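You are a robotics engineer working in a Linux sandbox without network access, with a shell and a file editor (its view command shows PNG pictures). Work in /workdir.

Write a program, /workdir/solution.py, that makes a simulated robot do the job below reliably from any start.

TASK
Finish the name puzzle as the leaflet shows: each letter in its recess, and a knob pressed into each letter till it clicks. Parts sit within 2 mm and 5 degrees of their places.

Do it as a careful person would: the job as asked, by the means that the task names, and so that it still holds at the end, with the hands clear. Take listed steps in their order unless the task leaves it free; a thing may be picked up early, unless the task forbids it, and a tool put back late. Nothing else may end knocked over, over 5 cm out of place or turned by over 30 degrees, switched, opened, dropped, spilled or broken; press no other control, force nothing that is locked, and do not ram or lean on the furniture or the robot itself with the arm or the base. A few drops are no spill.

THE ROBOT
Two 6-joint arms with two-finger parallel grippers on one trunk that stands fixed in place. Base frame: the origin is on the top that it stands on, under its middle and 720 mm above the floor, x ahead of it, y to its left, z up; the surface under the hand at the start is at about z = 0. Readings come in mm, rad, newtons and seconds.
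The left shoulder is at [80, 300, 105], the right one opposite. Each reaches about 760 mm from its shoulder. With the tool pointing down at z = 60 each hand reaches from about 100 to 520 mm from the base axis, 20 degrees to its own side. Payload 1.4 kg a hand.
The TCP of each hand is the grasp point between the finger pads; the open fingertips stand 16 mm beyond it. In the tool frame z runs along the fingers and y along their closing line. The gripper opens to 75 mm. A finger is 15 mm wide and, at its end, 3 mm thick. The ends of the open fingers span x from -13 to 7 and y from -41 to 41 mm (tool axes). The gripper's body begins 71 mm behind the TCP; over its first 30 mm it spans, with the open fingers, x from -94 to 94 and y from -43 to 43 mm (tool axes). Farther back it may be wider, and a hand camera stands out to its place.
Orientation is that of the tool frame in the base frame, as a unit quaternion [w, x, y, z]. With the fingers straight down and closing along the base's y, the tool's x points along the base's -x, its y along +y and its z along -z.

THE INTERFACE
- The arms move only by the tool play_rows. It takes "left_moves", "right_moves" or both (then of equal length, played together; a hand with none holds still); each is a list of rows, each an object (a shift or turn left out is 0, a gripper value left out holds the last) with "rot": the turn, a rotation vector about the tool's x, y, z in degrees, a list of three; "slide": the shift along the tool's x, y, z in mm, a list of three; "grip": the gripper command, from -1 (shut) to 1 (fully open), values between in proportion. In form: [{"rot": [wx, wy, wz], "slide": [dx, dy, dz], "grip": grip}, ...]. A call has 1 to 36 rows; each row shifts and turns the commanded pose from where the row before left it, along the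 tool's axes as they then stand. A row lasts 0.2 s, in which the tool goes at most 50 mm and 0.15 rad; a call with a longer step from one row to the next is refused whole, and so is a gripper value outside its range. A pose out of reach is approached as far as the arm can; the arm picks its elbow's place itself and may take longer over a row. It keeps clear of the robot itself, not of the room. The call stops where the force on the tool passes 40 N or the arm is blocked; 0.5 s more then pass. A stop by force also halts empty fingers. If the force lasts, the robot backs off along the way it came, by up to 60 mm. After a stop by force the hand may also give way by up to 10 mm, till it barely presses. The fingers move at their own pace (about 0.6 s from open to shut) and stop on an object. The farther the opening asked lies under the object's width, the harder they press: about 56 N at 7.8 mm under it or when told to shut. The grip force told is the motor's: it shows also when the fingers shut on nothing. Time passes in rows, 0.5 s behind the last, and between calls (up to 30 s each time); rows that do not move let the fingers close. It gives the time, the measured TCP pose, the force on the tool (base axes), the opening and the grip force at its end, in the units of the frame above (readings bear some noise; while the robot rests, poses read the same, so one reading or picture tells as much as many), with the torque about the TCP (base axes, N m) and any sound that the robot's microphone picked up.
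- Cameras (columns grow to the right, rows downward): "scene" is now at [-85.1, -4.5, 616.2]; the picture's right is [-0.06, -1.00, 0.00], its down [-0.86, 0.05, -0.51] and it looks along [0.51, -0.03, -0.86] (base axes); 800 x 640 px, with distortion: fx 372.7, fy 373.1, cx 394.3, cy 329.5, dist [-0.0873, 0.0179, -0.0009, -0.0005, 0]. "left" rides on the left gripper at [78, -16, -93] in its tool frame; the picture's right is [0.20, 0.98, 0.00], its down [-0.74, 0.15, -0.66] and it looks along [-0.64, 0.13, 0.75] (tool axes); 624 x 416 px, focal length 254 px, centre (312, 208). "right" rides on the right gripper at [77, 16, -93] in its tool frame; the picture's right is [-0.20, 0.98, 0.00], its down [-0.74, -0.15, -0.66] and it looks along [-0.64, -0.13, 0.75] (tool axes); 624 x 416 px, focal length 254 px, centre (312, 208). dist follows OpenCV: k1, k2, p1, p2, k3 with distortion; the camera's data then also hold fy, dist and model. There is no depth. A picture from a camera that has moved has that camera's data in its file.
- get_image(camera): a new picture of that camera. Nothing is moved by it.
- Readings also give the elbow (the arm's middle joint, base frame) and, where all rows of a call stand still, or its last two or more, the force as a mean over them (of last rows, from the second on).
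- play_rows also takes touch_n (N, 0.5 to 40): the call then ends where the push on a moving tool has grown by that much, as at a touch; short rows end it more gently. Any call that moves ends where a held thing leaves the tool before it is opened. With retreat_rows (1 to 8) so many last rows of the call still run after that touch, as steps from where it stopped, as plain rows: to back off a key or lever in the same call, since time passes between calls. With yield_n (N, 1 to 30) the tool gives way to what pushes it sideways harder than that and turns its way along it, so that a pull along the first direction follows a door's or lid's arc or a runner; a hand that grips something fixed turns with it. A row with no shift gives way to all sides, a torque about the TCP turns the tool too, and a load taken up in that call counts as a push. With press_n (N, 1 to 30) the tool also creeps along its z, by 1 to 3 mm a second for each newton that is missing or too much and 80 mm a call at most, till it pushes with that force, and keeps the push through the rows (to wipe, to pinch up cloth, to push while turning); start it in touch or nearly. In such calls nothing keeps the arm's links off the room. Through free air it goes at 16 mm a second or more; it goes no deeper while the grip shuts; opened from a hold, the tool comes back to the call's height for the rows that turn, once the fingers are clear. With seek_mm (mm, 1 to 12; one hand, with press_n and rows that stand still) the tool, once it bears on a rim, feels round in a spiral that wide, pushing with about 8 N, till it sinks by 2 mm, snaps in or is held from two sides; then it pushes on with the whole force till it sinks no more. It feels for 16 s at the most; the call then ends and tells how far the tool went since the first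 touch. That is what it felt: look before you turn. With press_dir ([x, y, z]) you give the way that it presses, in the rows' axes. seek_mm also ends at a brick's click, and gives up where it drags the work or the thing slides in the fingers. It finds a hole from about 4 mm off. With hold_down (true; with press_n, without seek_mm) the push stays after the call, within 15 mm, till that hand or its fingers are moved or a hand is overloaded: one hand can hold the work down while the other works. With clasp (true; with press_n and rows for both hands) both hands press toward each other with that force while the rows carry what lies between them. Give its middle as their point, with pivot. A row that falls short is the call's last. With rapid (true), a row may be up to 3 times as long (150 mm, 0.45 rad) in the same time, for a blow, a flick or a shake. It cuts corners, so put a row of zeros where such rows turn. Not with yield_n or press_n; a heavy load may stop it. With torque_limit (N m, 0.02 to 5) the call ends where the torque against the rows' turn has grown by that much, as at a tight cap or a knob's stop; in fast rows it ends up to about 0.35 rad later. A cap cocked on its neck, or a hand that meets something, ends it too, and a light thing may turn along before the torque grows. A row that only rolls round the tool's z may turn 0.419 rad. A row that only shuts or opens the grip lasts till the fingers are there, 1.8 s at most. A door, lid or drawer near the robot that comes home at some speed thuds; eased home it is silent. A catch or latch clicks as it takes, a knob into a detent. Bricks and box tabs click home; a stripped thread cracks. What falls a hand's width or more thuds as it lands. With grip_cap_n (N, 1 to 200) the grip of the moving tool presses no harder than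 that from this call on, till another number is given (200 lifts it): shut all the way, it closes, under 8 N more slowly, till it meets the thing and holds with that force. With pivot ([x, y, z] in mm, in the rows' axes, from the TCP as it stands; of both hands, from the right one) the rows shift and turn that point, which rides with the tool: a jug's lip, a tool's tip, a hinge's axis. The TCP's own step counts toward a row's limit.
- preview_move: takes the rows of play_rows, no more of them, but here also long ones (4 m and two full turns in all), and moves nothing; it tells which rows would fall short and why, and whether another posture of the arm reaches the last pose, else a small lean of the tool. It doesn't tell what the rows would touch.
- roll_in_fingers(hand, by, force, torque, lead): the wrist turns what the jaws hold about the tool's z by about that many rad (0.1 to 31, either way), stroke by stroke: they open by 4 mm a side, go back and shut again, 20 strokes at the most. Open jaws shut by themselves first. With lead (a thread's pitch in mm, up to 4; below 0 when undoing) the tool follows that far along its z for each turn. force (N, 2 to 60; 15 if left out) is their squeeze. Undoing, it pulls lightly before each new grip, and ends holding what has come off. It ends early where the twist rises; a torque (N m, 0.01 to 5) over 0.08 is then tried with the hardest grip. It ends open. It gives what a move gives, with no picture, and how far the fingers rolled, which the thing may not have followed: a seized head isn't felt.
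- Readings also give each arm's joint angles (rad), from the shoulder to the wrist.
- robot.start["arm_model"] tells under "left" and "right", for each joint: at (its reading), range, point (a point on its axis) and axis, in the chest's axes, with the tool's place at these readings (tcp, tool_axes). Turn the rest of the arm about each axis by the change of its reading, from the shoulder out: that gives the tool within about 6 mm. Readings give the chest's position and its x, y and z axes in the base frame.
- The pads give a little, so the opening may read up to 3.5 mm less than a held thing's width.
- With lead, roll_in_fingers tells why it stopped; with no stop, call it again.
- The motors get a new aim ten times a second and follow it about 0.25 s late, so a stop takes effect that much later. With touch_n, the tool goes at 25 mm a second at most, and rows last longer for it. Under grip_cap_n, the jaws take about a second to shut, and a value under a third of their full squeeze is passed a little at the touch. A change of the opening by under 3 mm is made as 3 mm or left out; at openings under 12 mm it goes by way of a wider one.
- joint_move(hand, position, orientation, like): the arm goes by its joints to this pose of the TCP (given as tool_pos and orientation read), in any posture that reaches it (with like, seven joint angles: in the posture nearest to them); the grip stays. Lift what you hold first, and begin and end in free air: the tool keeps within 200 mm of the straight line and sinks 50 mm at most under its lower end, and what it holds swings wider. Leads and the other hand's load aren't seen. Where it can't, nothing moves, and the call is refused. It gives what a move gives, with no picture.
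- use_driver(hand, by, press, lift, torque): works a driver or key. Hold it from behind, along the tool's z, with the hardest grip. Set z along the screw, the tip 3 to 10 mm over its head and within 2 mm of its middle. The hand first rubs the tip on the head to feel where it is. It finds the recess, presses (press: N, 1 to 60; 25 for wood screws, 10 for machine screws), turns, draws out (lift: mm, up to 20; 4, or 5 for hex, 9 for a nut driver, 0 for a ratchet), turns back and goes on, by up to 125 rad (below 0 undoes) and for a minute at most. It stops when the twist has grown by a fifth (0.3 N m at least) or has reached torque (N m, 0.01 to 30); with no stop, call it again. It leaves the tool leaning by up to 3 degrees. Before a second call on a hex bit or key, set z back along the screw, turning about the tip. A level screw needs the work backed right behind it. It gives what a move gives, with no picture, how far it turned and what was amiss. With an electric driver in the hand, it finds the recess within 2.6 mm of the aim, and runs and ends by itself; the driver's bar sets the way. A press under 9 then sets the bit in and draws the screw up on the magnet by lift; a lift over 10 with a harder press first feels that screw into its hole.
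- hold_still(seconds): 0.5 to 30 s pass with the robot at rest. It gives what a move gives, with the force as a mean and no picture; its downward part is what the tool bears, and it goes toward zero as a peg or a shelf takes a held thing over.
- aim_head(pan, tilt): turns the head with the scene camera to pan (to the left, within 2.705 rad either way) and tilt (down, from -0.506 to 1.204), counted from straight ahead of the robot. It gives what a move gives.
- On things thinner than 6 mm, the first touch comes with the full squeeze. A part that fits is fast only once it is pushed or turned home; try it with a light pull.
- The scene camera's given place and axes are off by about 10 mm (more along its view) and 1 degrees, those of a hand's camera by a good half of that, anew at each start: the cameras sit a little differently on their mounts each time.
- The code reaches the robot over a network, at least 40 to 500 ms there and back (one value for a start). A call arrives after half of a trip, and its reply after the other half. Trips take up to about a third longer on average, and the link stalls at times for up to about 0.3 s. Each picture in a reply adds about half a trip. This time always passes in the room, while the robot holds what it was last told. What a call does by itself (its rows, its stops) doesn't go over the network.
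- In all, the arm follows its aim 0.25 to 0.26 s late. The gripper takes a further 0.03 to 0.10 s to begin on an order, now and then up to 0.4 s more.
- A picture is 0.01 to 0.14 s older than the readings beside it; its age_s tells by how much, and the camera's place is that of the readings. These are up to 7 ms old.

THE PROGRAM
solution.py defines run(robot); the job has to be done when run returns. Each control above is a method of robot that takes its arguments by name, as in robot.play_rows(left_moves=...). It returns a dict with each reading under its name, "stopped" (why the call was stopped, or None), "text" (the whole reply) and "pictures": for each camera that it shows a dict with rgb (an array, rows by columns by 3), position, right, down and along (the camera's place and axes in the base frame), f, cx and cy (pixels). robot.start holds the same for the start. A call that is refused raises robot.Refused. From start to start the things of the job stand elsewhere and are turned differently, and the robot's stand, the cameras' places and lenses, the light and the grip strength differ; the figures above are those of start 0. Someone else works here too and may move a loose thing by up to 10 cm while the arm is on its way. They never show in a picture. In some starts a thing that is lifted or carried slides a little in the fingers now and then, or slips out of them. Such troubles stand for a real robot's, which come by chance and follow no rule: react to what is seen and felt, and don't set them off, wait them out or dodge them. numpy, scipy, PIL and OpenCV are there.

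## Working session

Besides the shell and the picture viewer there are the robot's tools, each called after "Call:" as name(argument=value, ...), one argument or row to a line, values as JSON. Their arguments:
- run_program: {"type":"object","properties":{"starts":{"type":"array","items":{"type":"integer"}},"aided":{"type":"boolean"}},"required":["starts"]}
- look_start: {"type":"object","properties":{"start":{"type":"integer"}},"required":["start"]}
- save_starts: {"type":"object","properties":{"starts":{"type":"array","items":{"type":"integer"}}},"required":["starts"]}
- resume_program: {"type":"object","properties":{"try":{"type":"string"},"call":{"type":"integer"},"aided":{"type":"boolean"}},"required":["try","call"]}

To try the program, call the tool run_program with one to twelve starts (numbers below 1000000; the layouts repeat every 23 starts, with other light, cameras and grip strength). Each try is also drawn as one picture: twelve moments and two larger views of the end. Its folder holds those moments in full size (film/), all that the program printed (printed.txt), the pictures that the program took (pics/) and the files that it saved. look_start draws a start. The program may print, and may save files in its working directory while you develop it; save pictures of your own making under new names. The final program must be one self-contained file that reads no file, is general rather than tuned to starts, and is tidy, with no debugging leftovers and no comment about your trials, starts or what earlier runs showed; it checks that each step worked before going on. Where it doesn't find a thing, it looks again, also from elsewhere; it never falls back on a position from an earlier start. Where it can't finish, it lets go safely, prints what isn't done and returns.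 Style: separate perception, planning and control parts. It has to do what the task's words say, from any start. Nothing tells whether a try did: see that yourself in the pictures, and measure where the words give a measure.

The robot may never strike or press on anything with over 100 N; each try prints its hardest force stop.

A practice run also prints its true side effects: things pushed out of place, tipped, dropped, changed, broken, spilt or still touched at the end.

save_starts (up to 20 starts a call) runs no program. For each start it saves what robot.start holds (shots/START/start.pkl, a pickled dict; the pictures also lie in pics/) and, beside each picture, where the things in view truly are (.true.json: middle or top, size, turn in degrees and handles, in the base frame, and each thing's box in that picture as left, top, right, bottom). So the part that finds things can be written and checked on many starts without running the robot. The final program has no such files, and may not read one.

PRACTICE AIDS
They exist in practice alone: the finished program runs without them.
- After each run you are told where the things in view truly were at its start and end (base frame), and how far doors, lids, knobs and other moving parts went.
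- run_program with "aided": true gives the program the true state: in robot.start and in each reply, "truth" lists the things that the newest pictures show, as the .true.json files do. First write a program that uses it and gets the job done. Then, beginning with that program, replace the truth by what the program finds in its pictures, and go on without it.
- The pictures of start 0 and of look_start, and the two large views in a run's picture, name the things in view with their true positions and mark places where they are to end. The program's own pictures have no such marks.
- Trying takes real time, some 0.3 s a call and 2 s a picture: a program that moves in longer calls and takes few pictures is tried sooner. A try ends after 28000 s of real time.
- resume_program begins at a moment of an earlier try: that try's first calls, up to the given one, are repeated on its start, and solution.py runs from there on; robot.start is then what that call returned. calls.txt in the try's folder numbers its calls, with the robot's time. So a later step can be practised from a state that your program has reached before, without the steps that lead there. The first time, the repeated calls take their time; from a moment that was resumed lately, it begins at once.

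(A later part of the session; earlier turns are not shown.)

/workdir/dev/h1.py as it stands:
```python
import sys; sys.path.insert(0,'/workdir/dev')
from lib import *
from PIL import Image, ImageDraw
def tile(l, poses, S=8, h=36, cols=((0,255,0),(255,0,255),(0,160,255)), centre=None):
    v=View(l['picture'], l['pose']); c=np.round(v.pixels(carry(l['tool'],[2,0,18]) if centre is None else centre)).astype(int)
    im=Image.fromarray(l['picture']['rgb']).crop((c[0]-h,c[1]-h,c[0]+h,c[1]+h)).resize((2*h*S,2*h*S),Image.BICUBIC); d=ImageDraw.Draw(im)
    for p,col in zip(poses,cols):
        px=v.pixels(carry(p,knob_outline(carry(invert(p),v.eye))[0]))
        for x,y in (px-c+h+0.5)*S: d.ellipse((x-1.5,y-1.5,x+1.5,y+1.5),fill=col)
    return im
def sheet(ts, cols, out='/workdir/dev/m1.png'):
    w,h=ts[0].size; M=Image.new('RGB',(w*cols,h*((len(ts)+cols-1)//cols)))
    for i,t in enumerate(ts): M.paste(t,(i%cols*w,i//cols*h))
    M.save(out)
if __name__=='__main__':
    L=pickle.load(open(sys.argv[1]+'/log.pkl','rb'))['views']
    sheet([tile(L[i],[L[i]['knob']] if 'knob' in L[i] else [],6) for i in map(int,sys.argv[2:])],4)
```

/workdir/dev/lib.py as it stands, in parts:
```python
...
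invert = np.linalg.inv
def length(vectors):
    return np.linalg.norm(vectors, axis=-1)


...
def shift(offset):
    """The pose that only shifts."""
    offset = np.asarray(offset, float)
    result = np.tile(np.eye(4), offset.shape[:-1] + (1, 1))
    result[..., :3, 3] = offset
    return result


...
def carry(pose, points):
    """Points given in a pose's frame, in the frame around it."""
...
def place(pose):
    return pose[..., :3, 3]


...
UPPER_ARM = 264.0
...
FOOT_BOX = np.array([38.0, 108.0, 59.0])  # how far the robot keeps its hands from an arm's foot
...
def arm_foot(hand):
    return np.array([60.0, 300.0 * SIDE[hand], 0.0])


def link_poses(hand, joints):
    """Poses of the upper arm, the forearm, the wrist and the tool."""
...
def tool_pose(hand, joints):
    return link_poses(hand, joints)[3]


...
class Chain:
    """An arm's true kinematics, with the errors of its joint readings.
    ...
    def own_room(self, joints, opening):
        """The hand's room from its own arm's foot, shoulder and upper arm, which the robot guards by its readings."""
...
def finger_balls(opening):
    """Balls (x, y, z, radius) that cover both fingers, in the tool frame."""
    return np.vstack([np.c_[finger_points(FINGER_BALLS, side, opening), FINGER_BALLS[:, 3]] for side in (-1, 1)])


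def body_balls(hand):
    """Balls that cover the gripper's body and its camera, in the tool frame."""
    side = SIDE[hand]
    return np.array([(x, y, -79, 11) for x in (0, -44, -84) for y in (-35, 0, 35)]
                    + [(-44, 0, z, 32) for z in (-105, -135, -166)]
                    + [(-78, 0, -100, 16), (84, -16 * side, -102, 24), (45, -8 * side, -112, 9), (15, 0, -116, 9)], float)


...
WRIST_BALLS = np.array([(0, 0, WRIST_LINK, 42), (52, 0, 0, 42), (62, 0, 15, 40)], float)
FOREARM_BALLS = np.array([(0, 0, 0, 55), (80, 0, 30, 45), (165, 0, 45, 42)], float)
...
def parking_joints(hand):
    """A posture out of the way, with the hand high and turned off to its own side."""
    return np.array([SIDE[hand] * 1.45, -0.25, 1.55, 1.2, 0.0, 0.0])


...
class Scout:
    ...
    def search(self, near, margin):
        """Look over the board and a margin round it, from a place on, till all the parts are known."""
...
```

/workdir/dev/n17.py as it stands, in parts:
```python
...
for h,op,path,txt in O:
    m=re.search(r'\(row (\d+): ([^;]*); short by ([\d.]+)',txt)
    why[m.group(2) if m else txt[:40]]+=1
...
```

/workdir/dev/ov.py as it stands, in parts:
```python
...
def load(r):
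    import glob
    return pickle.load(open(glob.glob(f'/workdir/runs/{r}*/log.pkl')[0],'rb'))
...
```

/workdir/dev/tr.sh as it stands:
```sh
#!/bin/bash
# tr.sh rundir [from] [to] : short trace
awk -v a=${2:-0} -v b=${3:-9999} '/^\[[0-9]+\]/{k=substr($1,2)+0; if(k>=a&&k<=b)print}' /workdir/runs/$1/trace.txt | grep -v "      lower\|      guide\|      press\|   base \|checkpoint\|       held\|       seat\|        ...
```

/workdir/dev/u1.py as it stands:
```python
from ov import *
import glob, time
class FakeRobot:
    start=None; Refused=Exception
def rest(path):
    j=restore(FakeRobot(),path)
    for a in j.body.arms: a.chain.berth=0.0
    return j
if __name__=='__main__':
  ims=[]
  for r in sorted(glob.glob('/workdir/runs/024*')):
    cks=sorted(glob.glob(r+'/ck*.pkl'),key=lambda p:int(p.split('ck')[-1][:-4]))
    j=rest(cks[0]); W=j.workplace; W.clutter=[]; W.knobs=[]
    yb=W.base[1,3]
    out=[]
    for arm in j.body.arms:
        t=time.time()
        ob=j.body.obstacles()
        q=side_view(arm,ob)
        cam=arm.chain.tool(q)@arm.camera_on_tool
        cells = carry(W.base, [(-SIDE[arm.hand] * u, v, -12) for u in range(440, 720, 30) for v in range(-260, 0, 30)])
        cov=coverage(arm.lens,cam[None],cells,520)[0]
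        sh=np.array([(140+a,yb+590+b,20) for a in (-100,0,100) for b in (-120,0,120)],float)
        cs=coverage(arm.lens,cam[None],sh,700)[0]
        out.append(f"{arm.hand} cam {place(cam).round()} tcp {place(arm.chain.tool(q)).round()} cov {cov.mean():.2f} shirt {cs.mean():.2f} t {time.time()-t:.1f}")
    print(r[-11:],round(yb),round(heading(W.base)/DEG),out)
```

```bash
cd /workdir && cat > dev/u6.py <<'EOF'
from ov import *
import re
P=pickle.load(open('/workdir/runs/027_start0/probe.pkl','rb'))
print(P[0][3][:400]); print(Counter(re.sub(r'[\d.]+','#',re.search(r'\(row[^;]*',p[3]).group(0)) if '(row' in p[3] else p[3][:50] for p in P).most_common(8))
def dists(h,q,op):
    upper,fore,wrist,tool=link_poses(h,q); o='left' if h=='right' else 'right'
    B=np.vstack([body_balls(h),finger_balls(op)])
    pts=np.concatenate([carry(tool,B[:,:3]),carry(wrist,WRIST_BALLS[:,:3]),carry(fore,FOREARM_BALLS[:,:3])],axis=-2); r=np.r_[B[:,3],WRIST_BALLS[:,3],FOREARM_BALLS[:,3]]
    n=len(B)
    foot=length(np.maximum(np.abs(pts-arm_foot(o))-FOOT_BOX,0))-r
    up=link_poses(o,parking_joints(o))[0]; limb=carry(invert(up),pts)
    li=np.minimum(length(limb-np.clip(limb[...,2:],0,UPPER_ARM)*Z)-30,length(limb+4*Z)-50)-r
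    tr=length(pts[...,:2])-48-r
    return np.stack([foot[...,:n].min(-1),li[...,:n].min(-1),li[...,n:].min(-1),tr[...,:n].min(-1),tr[...,n:].min(-1),Chain(h).own_room(q,op)+3],-1)
if __name__=='__main__':
  rows=[];free=[]
  for h,op,path,txt in P:
    m=re.search(r'\(row (\d+): ([^;]*)',txt); d=dists(h,path,op)
    if m and 'body' in m.group(2):
        k=int(m.group(1))-1; rows.append((k,place(tool_pose(h,path[k])),d[k],d[max(k-1,0)].min(),h))
    elif not m: free.append(d[6:].min(0))
  print(len(rows),len(free)); 
  for r in sorted(rows,key=lambda r:-r[2].min())[:45]: print(r[4][0],r[0],r[1].round(),r[2].round())
  print(np.percentile([r[2].min() for r in rows],[0,10,50,90,100]), np.percentile(np.array(free),[0,2,10],axis=0))
EOF
python dev/u6.py
```

```text
left hand would fall short: row 17, 18, 19, 20, 21, 22, 23, 24, 25, 26, 27, 28, 29, 30, 31, 32, 33, 34, 35 (row 17: the arm would meet the robot's body; short by 5.0 mm and 0.0 rad; another posture of the arm reaches the last pose)
[('every row is in reach', 331), ("(row #: the arm would meet the robot's body", 182), ('(row #: the arm would meet the other arm', 27)]
182 331
r 33 [  80. -133.   26.] [304. 386. 347.  76.  61.   5.]
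r 28 [ 105. -168.   48.] [242. 309. 247.  36.  44.   4.]
l 25 [ 120. -195.   24.] [  3.  44.  54.  84.   4. 251.]
l 26 [ 115. -246.   44.] [  3.   3.  80. 150.  36. 242.]
r 34 [ 75. 167.  59.] [  5.  66.  59.   2.  17. 241.]
l 25 [ 120. -209.   42.] [  2.  57. 108.  86.  49. 249.]
l 25 [ 120. -225.   60.] [  1.  23.  54. 113.  25. 241.]
r 32 [  85. -172.   38.] [266. 335. 267.  36.  20.   1.]
l 14 [ 175. -173.   14.] [  4.  53.  47.  83.   1. 249.]
r 30 [  95. -143.   54.] [292. 367. 326.  48.  40.   1.]
r 33 [ 80. -38.  44.] [131. 213. 211.   1.  80. 116.]
r 29 [100. 230.  81.] [  0.  24.  20. 114.   5. 230.]
r 31 [  90. -129.   15.] [289. 364. 358.  55.  87.   0.]
r 26 [115. 207.  44.] [ -0.  65.  67.  63.  18. 254.]
l 32 [ 85. 160. 103.] [302. 345. 311.  57.  76.  -1.]
l 29 [ 100. -186.   45.] [ -1.  63.  87.  63.   5. 234.]
l 26 [ 115. -230.   55.] [ -1.  35.  53.  63.  24. 245.]
r 24 [ 125. -172.   44.] [323. 407. 360.  82.  63.  -1.]
l 33 [  80. -190.   76.] [ -1.  38.  70.  40.  32. 235.]
r 13 [180.  56.  30.] [116. 202. 177.  -2.   9. 182.]
r 26 [ 115. -175.   72.] [306. 362. 358.  95. 118.  -2.]
l 27 [ 110. -240.   60.] [ -2.  26.  35.  66.  12. 252.]
l 32 [ 85. 175.  68.] [340. 375. 438.  88. 203.  -2.]
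r 30 [ 95. 177.  50.] [ -2.  75.  75.  29.  32. 243.]
l 10 [195. 180.  16.] [299. 382. 327.  96.  55.  -3.]
l 25 [120. 174.  36.] [319. 385. 429.  76. 181.  -3.]
r 26 [ 115. -160.   81.] [301. 342. 378.  45. 137.  -4.]
r 26 [115. 205.  42.] [ -4.  42.  61.  46.  24. 248.]
l 27 [ 110. -194.   34.] [ -4.  61.  60.  35.  17. 251.]
l 28 [ 105. -188.   25.] [ -4.  43.  83.  46.  36. 234.]
r 28 [105. 187.  26.] [ -4.  70.  93.  89.  39. 233.]
r 26 [115. 235.  40.] [ -4.  14.  85. 138.  38. 241.]
r 25 [120. 218.  40.] [ -5.  37.  61.  57.  13. 256.]
r 34 [75.  7. 15.] [119. 194. 205.  -5.  39. 101.]
r 17 [ 160. -161.  129.] [307. 335. 329.  86.  88.  -6.]
r 19 [150. -49.  22.] [174. 227. 160.  -6.  -4. 120.]
r 23 [ 130. -102.   55.] [247. 312. 302.  39.  34.  -7.]
r 30 [  95. -138.   58.] [251. 320. 268.  24.   1.  -7.]
r 26 [115. 209.  31.] [ -8.  28.  45.  48.  16. 245.]
r 33 [  80. -174.   21.] [311. 393. 386. 124. 158.  -8.]
r 34 [ 75. 167.  20.] [ -8.  63.  77.  16.  29. 237.]
l 20 [145.  61.  26.] [168. 214. 151.  -6.  -8. 118.]
r 28 [105.  17.  12.] [ 55. 143.  81.  -2.  -8. 145.]
r 33 [  80. -100.   26.] [233. 307. 300.   4.  -0.  -8.]
r 28 [ 105. -141.   59.] [255. 325. 277.  45.  59.  -9.]
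[-83.23 -63.66 -25.4   -1.33   5.2 ] [[  2.08  17.52  12.99 -63.72 -86.36 -12.7 ]
 [ 13.01  50.28  26.99 -49.85 -73.3    0.98]
 [ 46.52  91.51  56.39 -32.97 -51.62  17.29]]
```

```bash
cd /workdir && cat > dev/u7.py <<'EOF'
from u6 import *
rows=[];oth=[];free=[]
for h,op,path,txt in P:
    m=re.search(r'\(row (\d+): ([^;]*)',txt); d=dists(h,path,op)
    k=int(m.group(1))-1 if m else None
    if m and 'body' in m.group(2): rows.append((k,place(tool_pose(h,path[k])),d[k],h))
    elif m: oth.append((k,place(tool_pose(h,path[k])),d[k],h))
    else: free.append(d[6:].min(0))
print('not explained by feet/own')
for r in rows:
    if min(r[2][0],r[2][5])>5: print(r[3][0],r[0],r[1].round(),r[2].round())
print('other arm')
for r in oth: print(r[3][0],r[0],r[1].round(),r[2].round())
EOF
python dev/u7.py
```

```text
left hand would fall short: row 17, 18, 19, 20, 21, 22, 23, 24, 25, 26, 27, 28, 29, 30, 31, 32, 33, 34, 35 (row 17: the arm would meet the robot's body; short by 5.0 mm and 0.0 rad; another posture of the arm reaches the last pose)
[('every row is in reach', 331), ("(row #: the arm would meet the robot's body", 182), ('(row #: the arm would meet the other arm', 27)]
not explained by feet/own
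l 16 [165. -51.  28.] [103. 169. 106. -25.  11. 185.]
l 33 [80. -8. 25.] [128. 196. 182. -30. -30.  59.]
l 22 [135.  20.  80.] [169. 208. 140. -39. -39. 146.]
l 23 [130.  45.  46.] [135. 204. 135. -25. -10. 131.]
l 31 [ 90. -17.  14.] [131. 201. 184. -25.  27. 129.]
l 18 [155.  96.  15.] [191. 264. 192. -24. -40.  83.]
l 34 [75. 39. 77.] [185. 231. 186. -55.  22. 125.]
l 23 [130. -38.  26.] [ 91. 156.  88. -22. -34. 194.]
l 23 [130.  27. 108.] [197. 206. 138. -55.  11. 155.]
l 26 [115.  69.  50.] [191. 262. 210. -46.  45. 102.]
l 34 [ 75.  95. 120.] [208. 250. 189. -43. -76.  63.]
l 28 [105. -35.  15.] [ 59. 137. 109. -15. -75. 135.]
l 34 [  75. -144.   54.] [ 31.  80.  83. -25. -53. 188.]
l 25 [120. 142.  20.] [235. 316. 249.  12. -53.  30.]
l 31 [90. 97. 53.] [220. 293. 237. -23. -60.  69.]
l 32 [85. 33. 97.] [178. 212. 167. -53. -38. 116.]
l 30 [ 95. 174.  87.] [245. 286. 223. -12. -66.  11.]
l 21 [140. -61.  80.] [102. 131.  67. -46. -22. 187.]
l 33 [80. 26. 43.] [122. 191. 130. -32. -32. 108.]
l 17 [160. -42.  33.] [116. 195. 172. -18. -20. 169.]
l 33 [80. 16. 39.] [129. 198. 155. -35. -40.  76.]
l 31 [ 90. -74.  81.] [ 99. 178. 145. -63. -80. 207.]
l 34 [ 75. -60.  22.] [107. 185. 150. -35. -45. 171.]
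l 21 [140. -19.  48.] [ 86. 150.  86. -19. -38. 173.]
l 29 [100.  72.  46.] [216. 291. 249. -34.  23.  80.]
l 24 [125.  66.  67.] [191. 225. 158. -26. -29. 109.]
l 28 [105.  85.  23.] [188. 266. 196. -19. -29.  83.]
l 34 [  75. -114.   26.] [ 57. 143. 130. -33. -69. 220.]
l 34 [ 75. -34.  46.] [ 92. 155. 123. -40. -60. 123.]
l 26 [115.  81.  24.] [195. 267. 196. -21. -33.  87.]
l 21 [140. 127.  26.] [228. 307. 262.  21. -45.  35.]
l 31 [ 90. -21.  26.] [146. 212. 231. -14. -28.  65.]
l 31 [90. -4. 50.] [158. 214. 198. -34. -70. 112.]
l 17 [160.   0.  40.] [134. 211. 190. -17. -31. 127.]
l 17 [160. -29.  36.] [102. 165. 103. -23.   3. 152.]
l 28 [105. -41.  15.] [103. 174. 179. -27. -28.  87.]
l 25 [120.  83.  79.] [169. 212. 150. -35. -40.  91.]
l 33 [80. 53. 22.] [145. 225. 158. -27. -37.  65.]
l 28 [105. -54.  80.] [ 99. 133.  65. -56.  -4. 196.]
l 20 [145.  61.  26.] [168. 214. 151.  -6.  -8. 118.]
l 34 [ 75. -42.  66.] [117. 150.  79. -39. -28. 198.]
l 33 [80. 37. 34.] [199. 271. 290. -36. -14.   6.]
l 25 [120. -34. 109.] [146. 205. 151. -59.  14. 195.]
l 34 [75. -9. 58.] [116. 172. 124. -43. -54. 134.]
l 32 [85. 10. 61.] [181. 251. 224. -43. -33. 119.]
r 22 [135.  -7.  22.] [129. 196. 126. -19. -21. 164.]
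r 34 [ 75. 167.  59.] [  5.  66.  59.   2.  17. 241.]
r 30 [ 95. 122. 116.] [ 70. 105. 109. -47. -16. 206.]
r 13 [180.  56.  30.] [116. 202. 177.  -2.   9. 182.]
r 34 [ 75. -29.  50.] [170. 230. 159. -42. -14. 136.]
r 32 [  85. -128.   82.] [216. 268. 205. -30. -82.  46.]
r 33 [  80. -133.   26.] [304. 386. 347.  76.  61.   5.]
r 15 [170. -31.  38.] [186. 259. 191. -21.  18. 122.]
r 19 [150.  27.  85.] [138. 158.  89. -41.  -4. 198.]
r 24 [125.  -9.  52.] [126. 179. 110. -42.  -7. 149.]
r 30 [ 95. -59.  23.] [135. 203. 135. -16. -32.  89.]
r 33 [ 80. 111. 112.] [ 77. 127. 113.   6. -69. 192.]
r 31 [ 90. -20.  31.] [102. 177. 109. -17. -17. 130.]
r 27 [110. -82.  40.] [156. 233. 196. -33.  39.  89.]
r 32 [  85. -130.   32.] [265. 326. 261.  23. -49.  37.]
r 24 [125.  21.  26.] [138. 209. 188. -19.  14. 147.]
r 32 [  85. -155.   41.] [240. 303. 237.   3. -59.  16.]
r 24 [ 125. -120.   15.] [169. 237. 170.   0.  -9.  55.]
r 34 [ 75. -69.  86.] [216. 251. 208. -21. -81. 102.]
r 31 [90. 64. 96.] [112. 182. 133. -49. -39. 207.]
r 33 [ 80. -19.  35.] [163. 230. 225. -30. -64.  43.]
r 33 [80. 36. 99.] [140. 172. 144. -46. -46. 158.]
r 22 [135.  25.  77.] [117. 183. 144. -49. -59. 171.]
r 34 [ 75. 107.  44.] [ 70. 134. 154. -45. -48. 144.]
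r 19 [150.  79.  44.] [104. 179. 145. -25.  34. 189.]
r 28 [ 105. -123.   35.] [194. 257. 192. -31. -49.  46.]
r 33 [ 80. -87.  96.] [214. 253. 204. -26. -83.  88.]
r 30 [ 95. -37.  81.] [210. 263. 234. -54.  28. 118.]
r 19 [150. -49.  22.] [174. 227. 160.  -6.  -4. 120.]
r 27 [110. -63.  45.] [159. 234. 171. -49. -62.  66.]
r 23 [130. -38.  64.] [165. 193. 135. -50.  30. 136.]
r 27 [110.  12.  14.] [ 57. 131.  62. -17. -55. 104.]
r 18 [155. -59.  52.] [161. 240. 179. -41. -56. 113.]
r 22 [135.  17. 114.] [167. 211. 169. -48.  -5. 167.]
r 30 [  95. -109.   68.] [254. 309. 241.   5. -59.  65.]
r 33 [ 80. -75. 130.] [250. 258. 242. -15. -40.  82.]
r 30 [95. 64. 62.] [ 91. 161. 132. -46. -74. 185.]
r 15 [170.  -2.  12.] [122. 203. 177. -13. -19. 120.]
r 29 [100.  11.  19.] [ 77. 153. 100. -23. -47. 118.]
r 14 [175.  10.  91.] [158. 196. 126. -29.  -6. 171.]
r 34 [ 75. 136.  58.] [ 35. 119. 111. -10. -56. 242.]
r 25 [120. -20.  25.] [149. 222. 191. -17.  18. 108.]
r 27 [110.  -1.  36.] [118. 182. 113. -30.  -8. 169.]
r 19 [150. -83.  26.] [175. 257. 197. -25.  31.  98.]
r 21 [140.  66.  40.] [114. 194. 160. -34.  39. 192.]
r 26 [ 115. -148.   85.] [238. 280. 219. -17. -67.  32.]
r 32 [85. -2. 32.] [ 76. 150.  85. -29. -41. 102.]
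r 29 [100. -27.  35.] [140. 214. 171. -19.  -1.  61.]
r 28 [105. -33. 104.] [170. 222. 192. -48. -83. 121.]
r 25 [120. 127.  43.] [ 34. 122. 160. -24.  29. 188.]
r 33 [80. -8. 14.] [ 90. 175. 143. -17.  29. 133.]
r 33 [ 80. -38.  44.] [131. 213. 211.   1.  80. 116.]
r 22 [135. -38.  21.] [131. 212. 166. -19. -22. 107.]
r 19 [150. -61.  23.] [199. 277. 281. -25.  43.  58.]
r 34 [75. 84. 38.] [ 22.  80.  49. -51. -77. 124.]
r 24 [ 125. -103.  115.] [225. 268. 206. -28. -83.  75.]
r 29 [100. -83.  32.] [200. 274. 269. -42.  28.  30.]
r 34 [ 75. 145. 118.] [ 48.  62.  83. -35. -48. 217.]
r 31 [90.  0. 84.] [150. 182. 162. -52.   0. 120.]
r 30 [ 95. -48. 102.] [190. 220. 179. -50. -61.  79.]
r 23 [130.  72.  72.] [ 62. 130.  78. -18. -53. 214.]
r 27 [110.  59. 127.] [113. 163. 143. -70. -81. 188.]
r 27 [110. -27.  38.] [121. 198. 136. -19. -22.  91.]
r 22 [135.  59.  97.] [104. 181. 180. -50.  25. 183.]
r 31 [ 90. -75.  65.] [154. 197. 133. -17.   1.  68.]
r 28 [105.  17.  12.] [ 55. 143.  81.  -2.  -8. 145.]
r 30 [ 95. -43.  54.] [175. 237. 233. -20. -67.  51.]
r 34 [75.  7. 15.] [119. 194. 205.  -5.  39. 101.]
r 29 [100. -60.  54.] [185. 252. 195. -40. -73.  89.]
r 27 [110. -34.  36.] [175. 248. 252. -24. -33.  12.]
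r 31 [ 90. -63.  23.] [160. 235. 202. -19.  -7.  73.]
other arm
l 19 [ 150. -275.   61.] [ 19.  -0.  -2. 110.  -5. 252.]
l 18 [ 155. -227.   89.] [ 44.  11.   6. 136.   1. 216.]
l 16 [ 165. -221.   90.] [ 49.  27.  -1. 138.  -1. 208.]
l 31 [  90. -195.  128.] [ 51.  19.  26.  16.  -6. 239.]
l 20 [ 145. -268.   42.] [ 20.   4.  31. 127.  17. 244.]
l 5 [ 220. -201.   95.] [ 29.  40.  -4. 120. -12. 223.]
l 6 [ 215. -181.  104.] [ 38.  53.   6. 104.  -9. 228.]
l 15 [ 170. -213.  116.] [ 71.  30.  16. 113.   7. 235.]
l 13 [ 180. -237.  127.] [ 65.  43.  20.  97.   1. 241.]
r 20 [145. 240.  61.] [ 29.  -1.  82. 134.  36. 245.]
r 15 [170. 165.  47.] [ 30.  65.   3.  67.  -9. 217.]
r 25 [120. 254.  56.] [  2.   4.  14.  79.   1. 251.]
r 18 [155. 221. 119.] [ 65.  45.  25.  68.  14. 241.]
r 8 [205. 205.  77.] [ 30.  27.  -8. 145.  -1. 204.]
r 16 [165. 218. 111.] [ 69.  54.  18.  77.   8. 232.]
r 17 [160. 208. 128.] [ 78.  55.  15.  89.   7. 213.]
r 13 [180. 161.  25.] [ 16.  39.   2.  71.  -7. 184.]
r 23 [130. 279.  62.] [ 12.   1.  -1. 107.   3. 238.]
r 16 [165. 230.  99.] [ 54.  41.   9. 127.   2. 228.]
r 10 [195. 249. 116.] [ 70.  24.   9. 115.   4. 244.]
r 9 [200. 243.  62.] [  4.  13.  10. 110. -15. 249.]
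r 25 [120. 136.  94.] [ 30.  77.  13.  50.  -5. 198.]
r 11 [190. 139. 109.] [ 73.  66.   8.  80.  -7. 193.]
r 24 [125. 206. 118.] [ 39.   7.  26.  39. -10. 247.]
r 14 [175. 192. 122.] [ 70.  27.  16. 113.   5. 216.]
r 28 [105. 175.  22.] [  7.  10.   4.  90. -12. 223.]
r 10 [195. 172.  73.] [ 30.  42.  -3.  97.  -5. 193.]
```

```bash
cd /workdir && for s in 47 48 50 51 52 53 54 56; do grep calibrated runs/026_start$s/trace.txt | tail -1; done; dev/tr.sh 026_start51 10 20 | cut -c1-200 | head -40;  cat > dev/u8.py <<'EOF'
from u1 import *
for r in sorted(glob.glob('/workdir/runs/026*')):
    cks=sorted(glob.glob(r+'/ck*.pkl'),key=lambda p:int(p.split('ck')[-1][:-4]))
    j=rest(cks[0])
    print(r[-7:],*[f"{a.hand} off {a.chain.offset*1e3} foot {place(a.chain.foot@shift(arm_foot(a.hand)))-arm_foot(a.hand)}" for a in j.body.arms])
EOF
python dev/u8.py
```

```text
[2] calibrated left 7 [294.6  -48.44  18.  ] -89.41 0.37
[2] calibrated right 7 [312.76 140.87  18.  ] -91.27 0.61
[2] calibrated left 7 [287.14 -47.84  18.  ] -89.78 0.48
[1] calibrated right 5 [274.17  51.57  18.  ] -90.19 0.38
[2] calibrated right 7 [290.52 151.5   18.  ] -89.87 0.53
[2] calibrated left 7 [293.94 -51.36  18.  ] -90.11 0.30
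[1] calibrated right 7 [289.38  49.87  18.  ] -89.87 0.55
[1] calibrated right 7 [300.46  51.93  18.  ] -90.31 0.40
[10] knob 0.85 [179.75 240.74 11.65] [-0.19 -0.97 -0.12] 0
[12] knob 0.84 [178.6 239.95 11.65] [-0.18 -0.98 -0.12] 1
[12] knob 0.78 [171.35 442.17 11.65] [-0.46 -0.88 -0.12] 0
[12] knob 0.75 [336.2 322.4 11.65] [ 0.11 0.99 -0.12] 0
[12] searched 2 ['H', 'A', 'Z', 'E', 'L'] [(0.74, array([ 319., -354., 12.])), (0.79, array([ 192., -175., 12.])), (0.85, array([180., 241., 12.])), (
[12] ===== do_letter H 227.20
[13] letter H [ 347.78 -225.32 5.85] -169.58 [ 1.97 -1.45] 1.00 108
[13] move right False 11.13 56 7.50 -42.00
[14] hover [-1.26 -0.14 1.93 1.58 2.51 -0.72] 0.82 112
[14] grip 55.00 56
[15] laid 0.24 [156.5 -26.07 29.26]
[15] ===== do_letter H 288.80
[16] letter H [175.04 -5.51 5.42] 45.51 [0.62 0.28] 0.99 133
[16] move left True 1.98 46 7.50 -6.00
[17] hover [ 0.21 0.3 0.16 -0.34 0.5 -0.11] 0.99 138
[17] grip 45.00 46
[19] aim [-1.08 -0.46 34.82] depth 0.00
[19] left 0.12
[20] aim [0.45 0.36 2.76] depth -0.48
[20] in -3.66 0 0
start47 left off [ 16.03   3.86  20.28  23.46 -18.42  -8.92] foot [ 6.92 -0.42 -2.4 ] right off [ 17.11   5.38  -5.4  -17.31 -20.85 -49.6 ] foot [-2.34 -2.2  -2.45]
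start48 left off [ -32.24    3.22   -5.15 -141.37  -14.42   85.88] foot [-8.54  7.31 -2.31] right off [-21.65   7.91  -4.1   -3.93  10.48  13.03] foot [ 7.47 -5.23 -2.4 ]
start50 left off [ -5.65   3.65  11.82  36.72  28.75 -19.12] foot [ 2.2  -1.23 -2.62] right off [  2.42   9.67  12.12  24.17   6.52 -20.9 ] foot [ 2.64  1.41 -1.94]
start51 left off [-3.39  7.12 15.43 63.17  9.77  9.98] foot [-0.15  0.27 -2.45] right off [-10.18  -0.89  13.32  87.16  25.62   0.25] foot [ 3.45  0.9  -2.36]
start52 left off [  3.78  -1.99   6.26  16.45 -14.78  43.3 ] foot [ 1.75  3.13 -2.14] right off [-7.03 11.54  5.79 25.79 32.11 23.48] foot [ 3.64 -0.32 -2.32]
start53 left off [ -2.28  11.94   3.16   2.78   4.03 -37.53] foot [ 2.66 -3.26 -2.19] right off [-6.86  3.94 10.38 10.43 11.79 66.18] foot [ 4.76  2.89 -2.4 ]
start54 left off [ -8.16   5.06   1.68  29.12   9.41 -11.27] foot [ 3.29 -0.89 -2.18] right off [-2.42  8.25 10.05 25.91 11.92 51.06] foot [ 4.52  1.14 -2.43]
start56 left off [ -8.84   8.41   0.08 -37.9   12.78 -28.79] foot [-0.3   0.41 -2.03] right off [ -3.91   5.75   4.65 -15.24  -3.46 -66.78] foot [ 3.54  0.25 -1.9 ]
```

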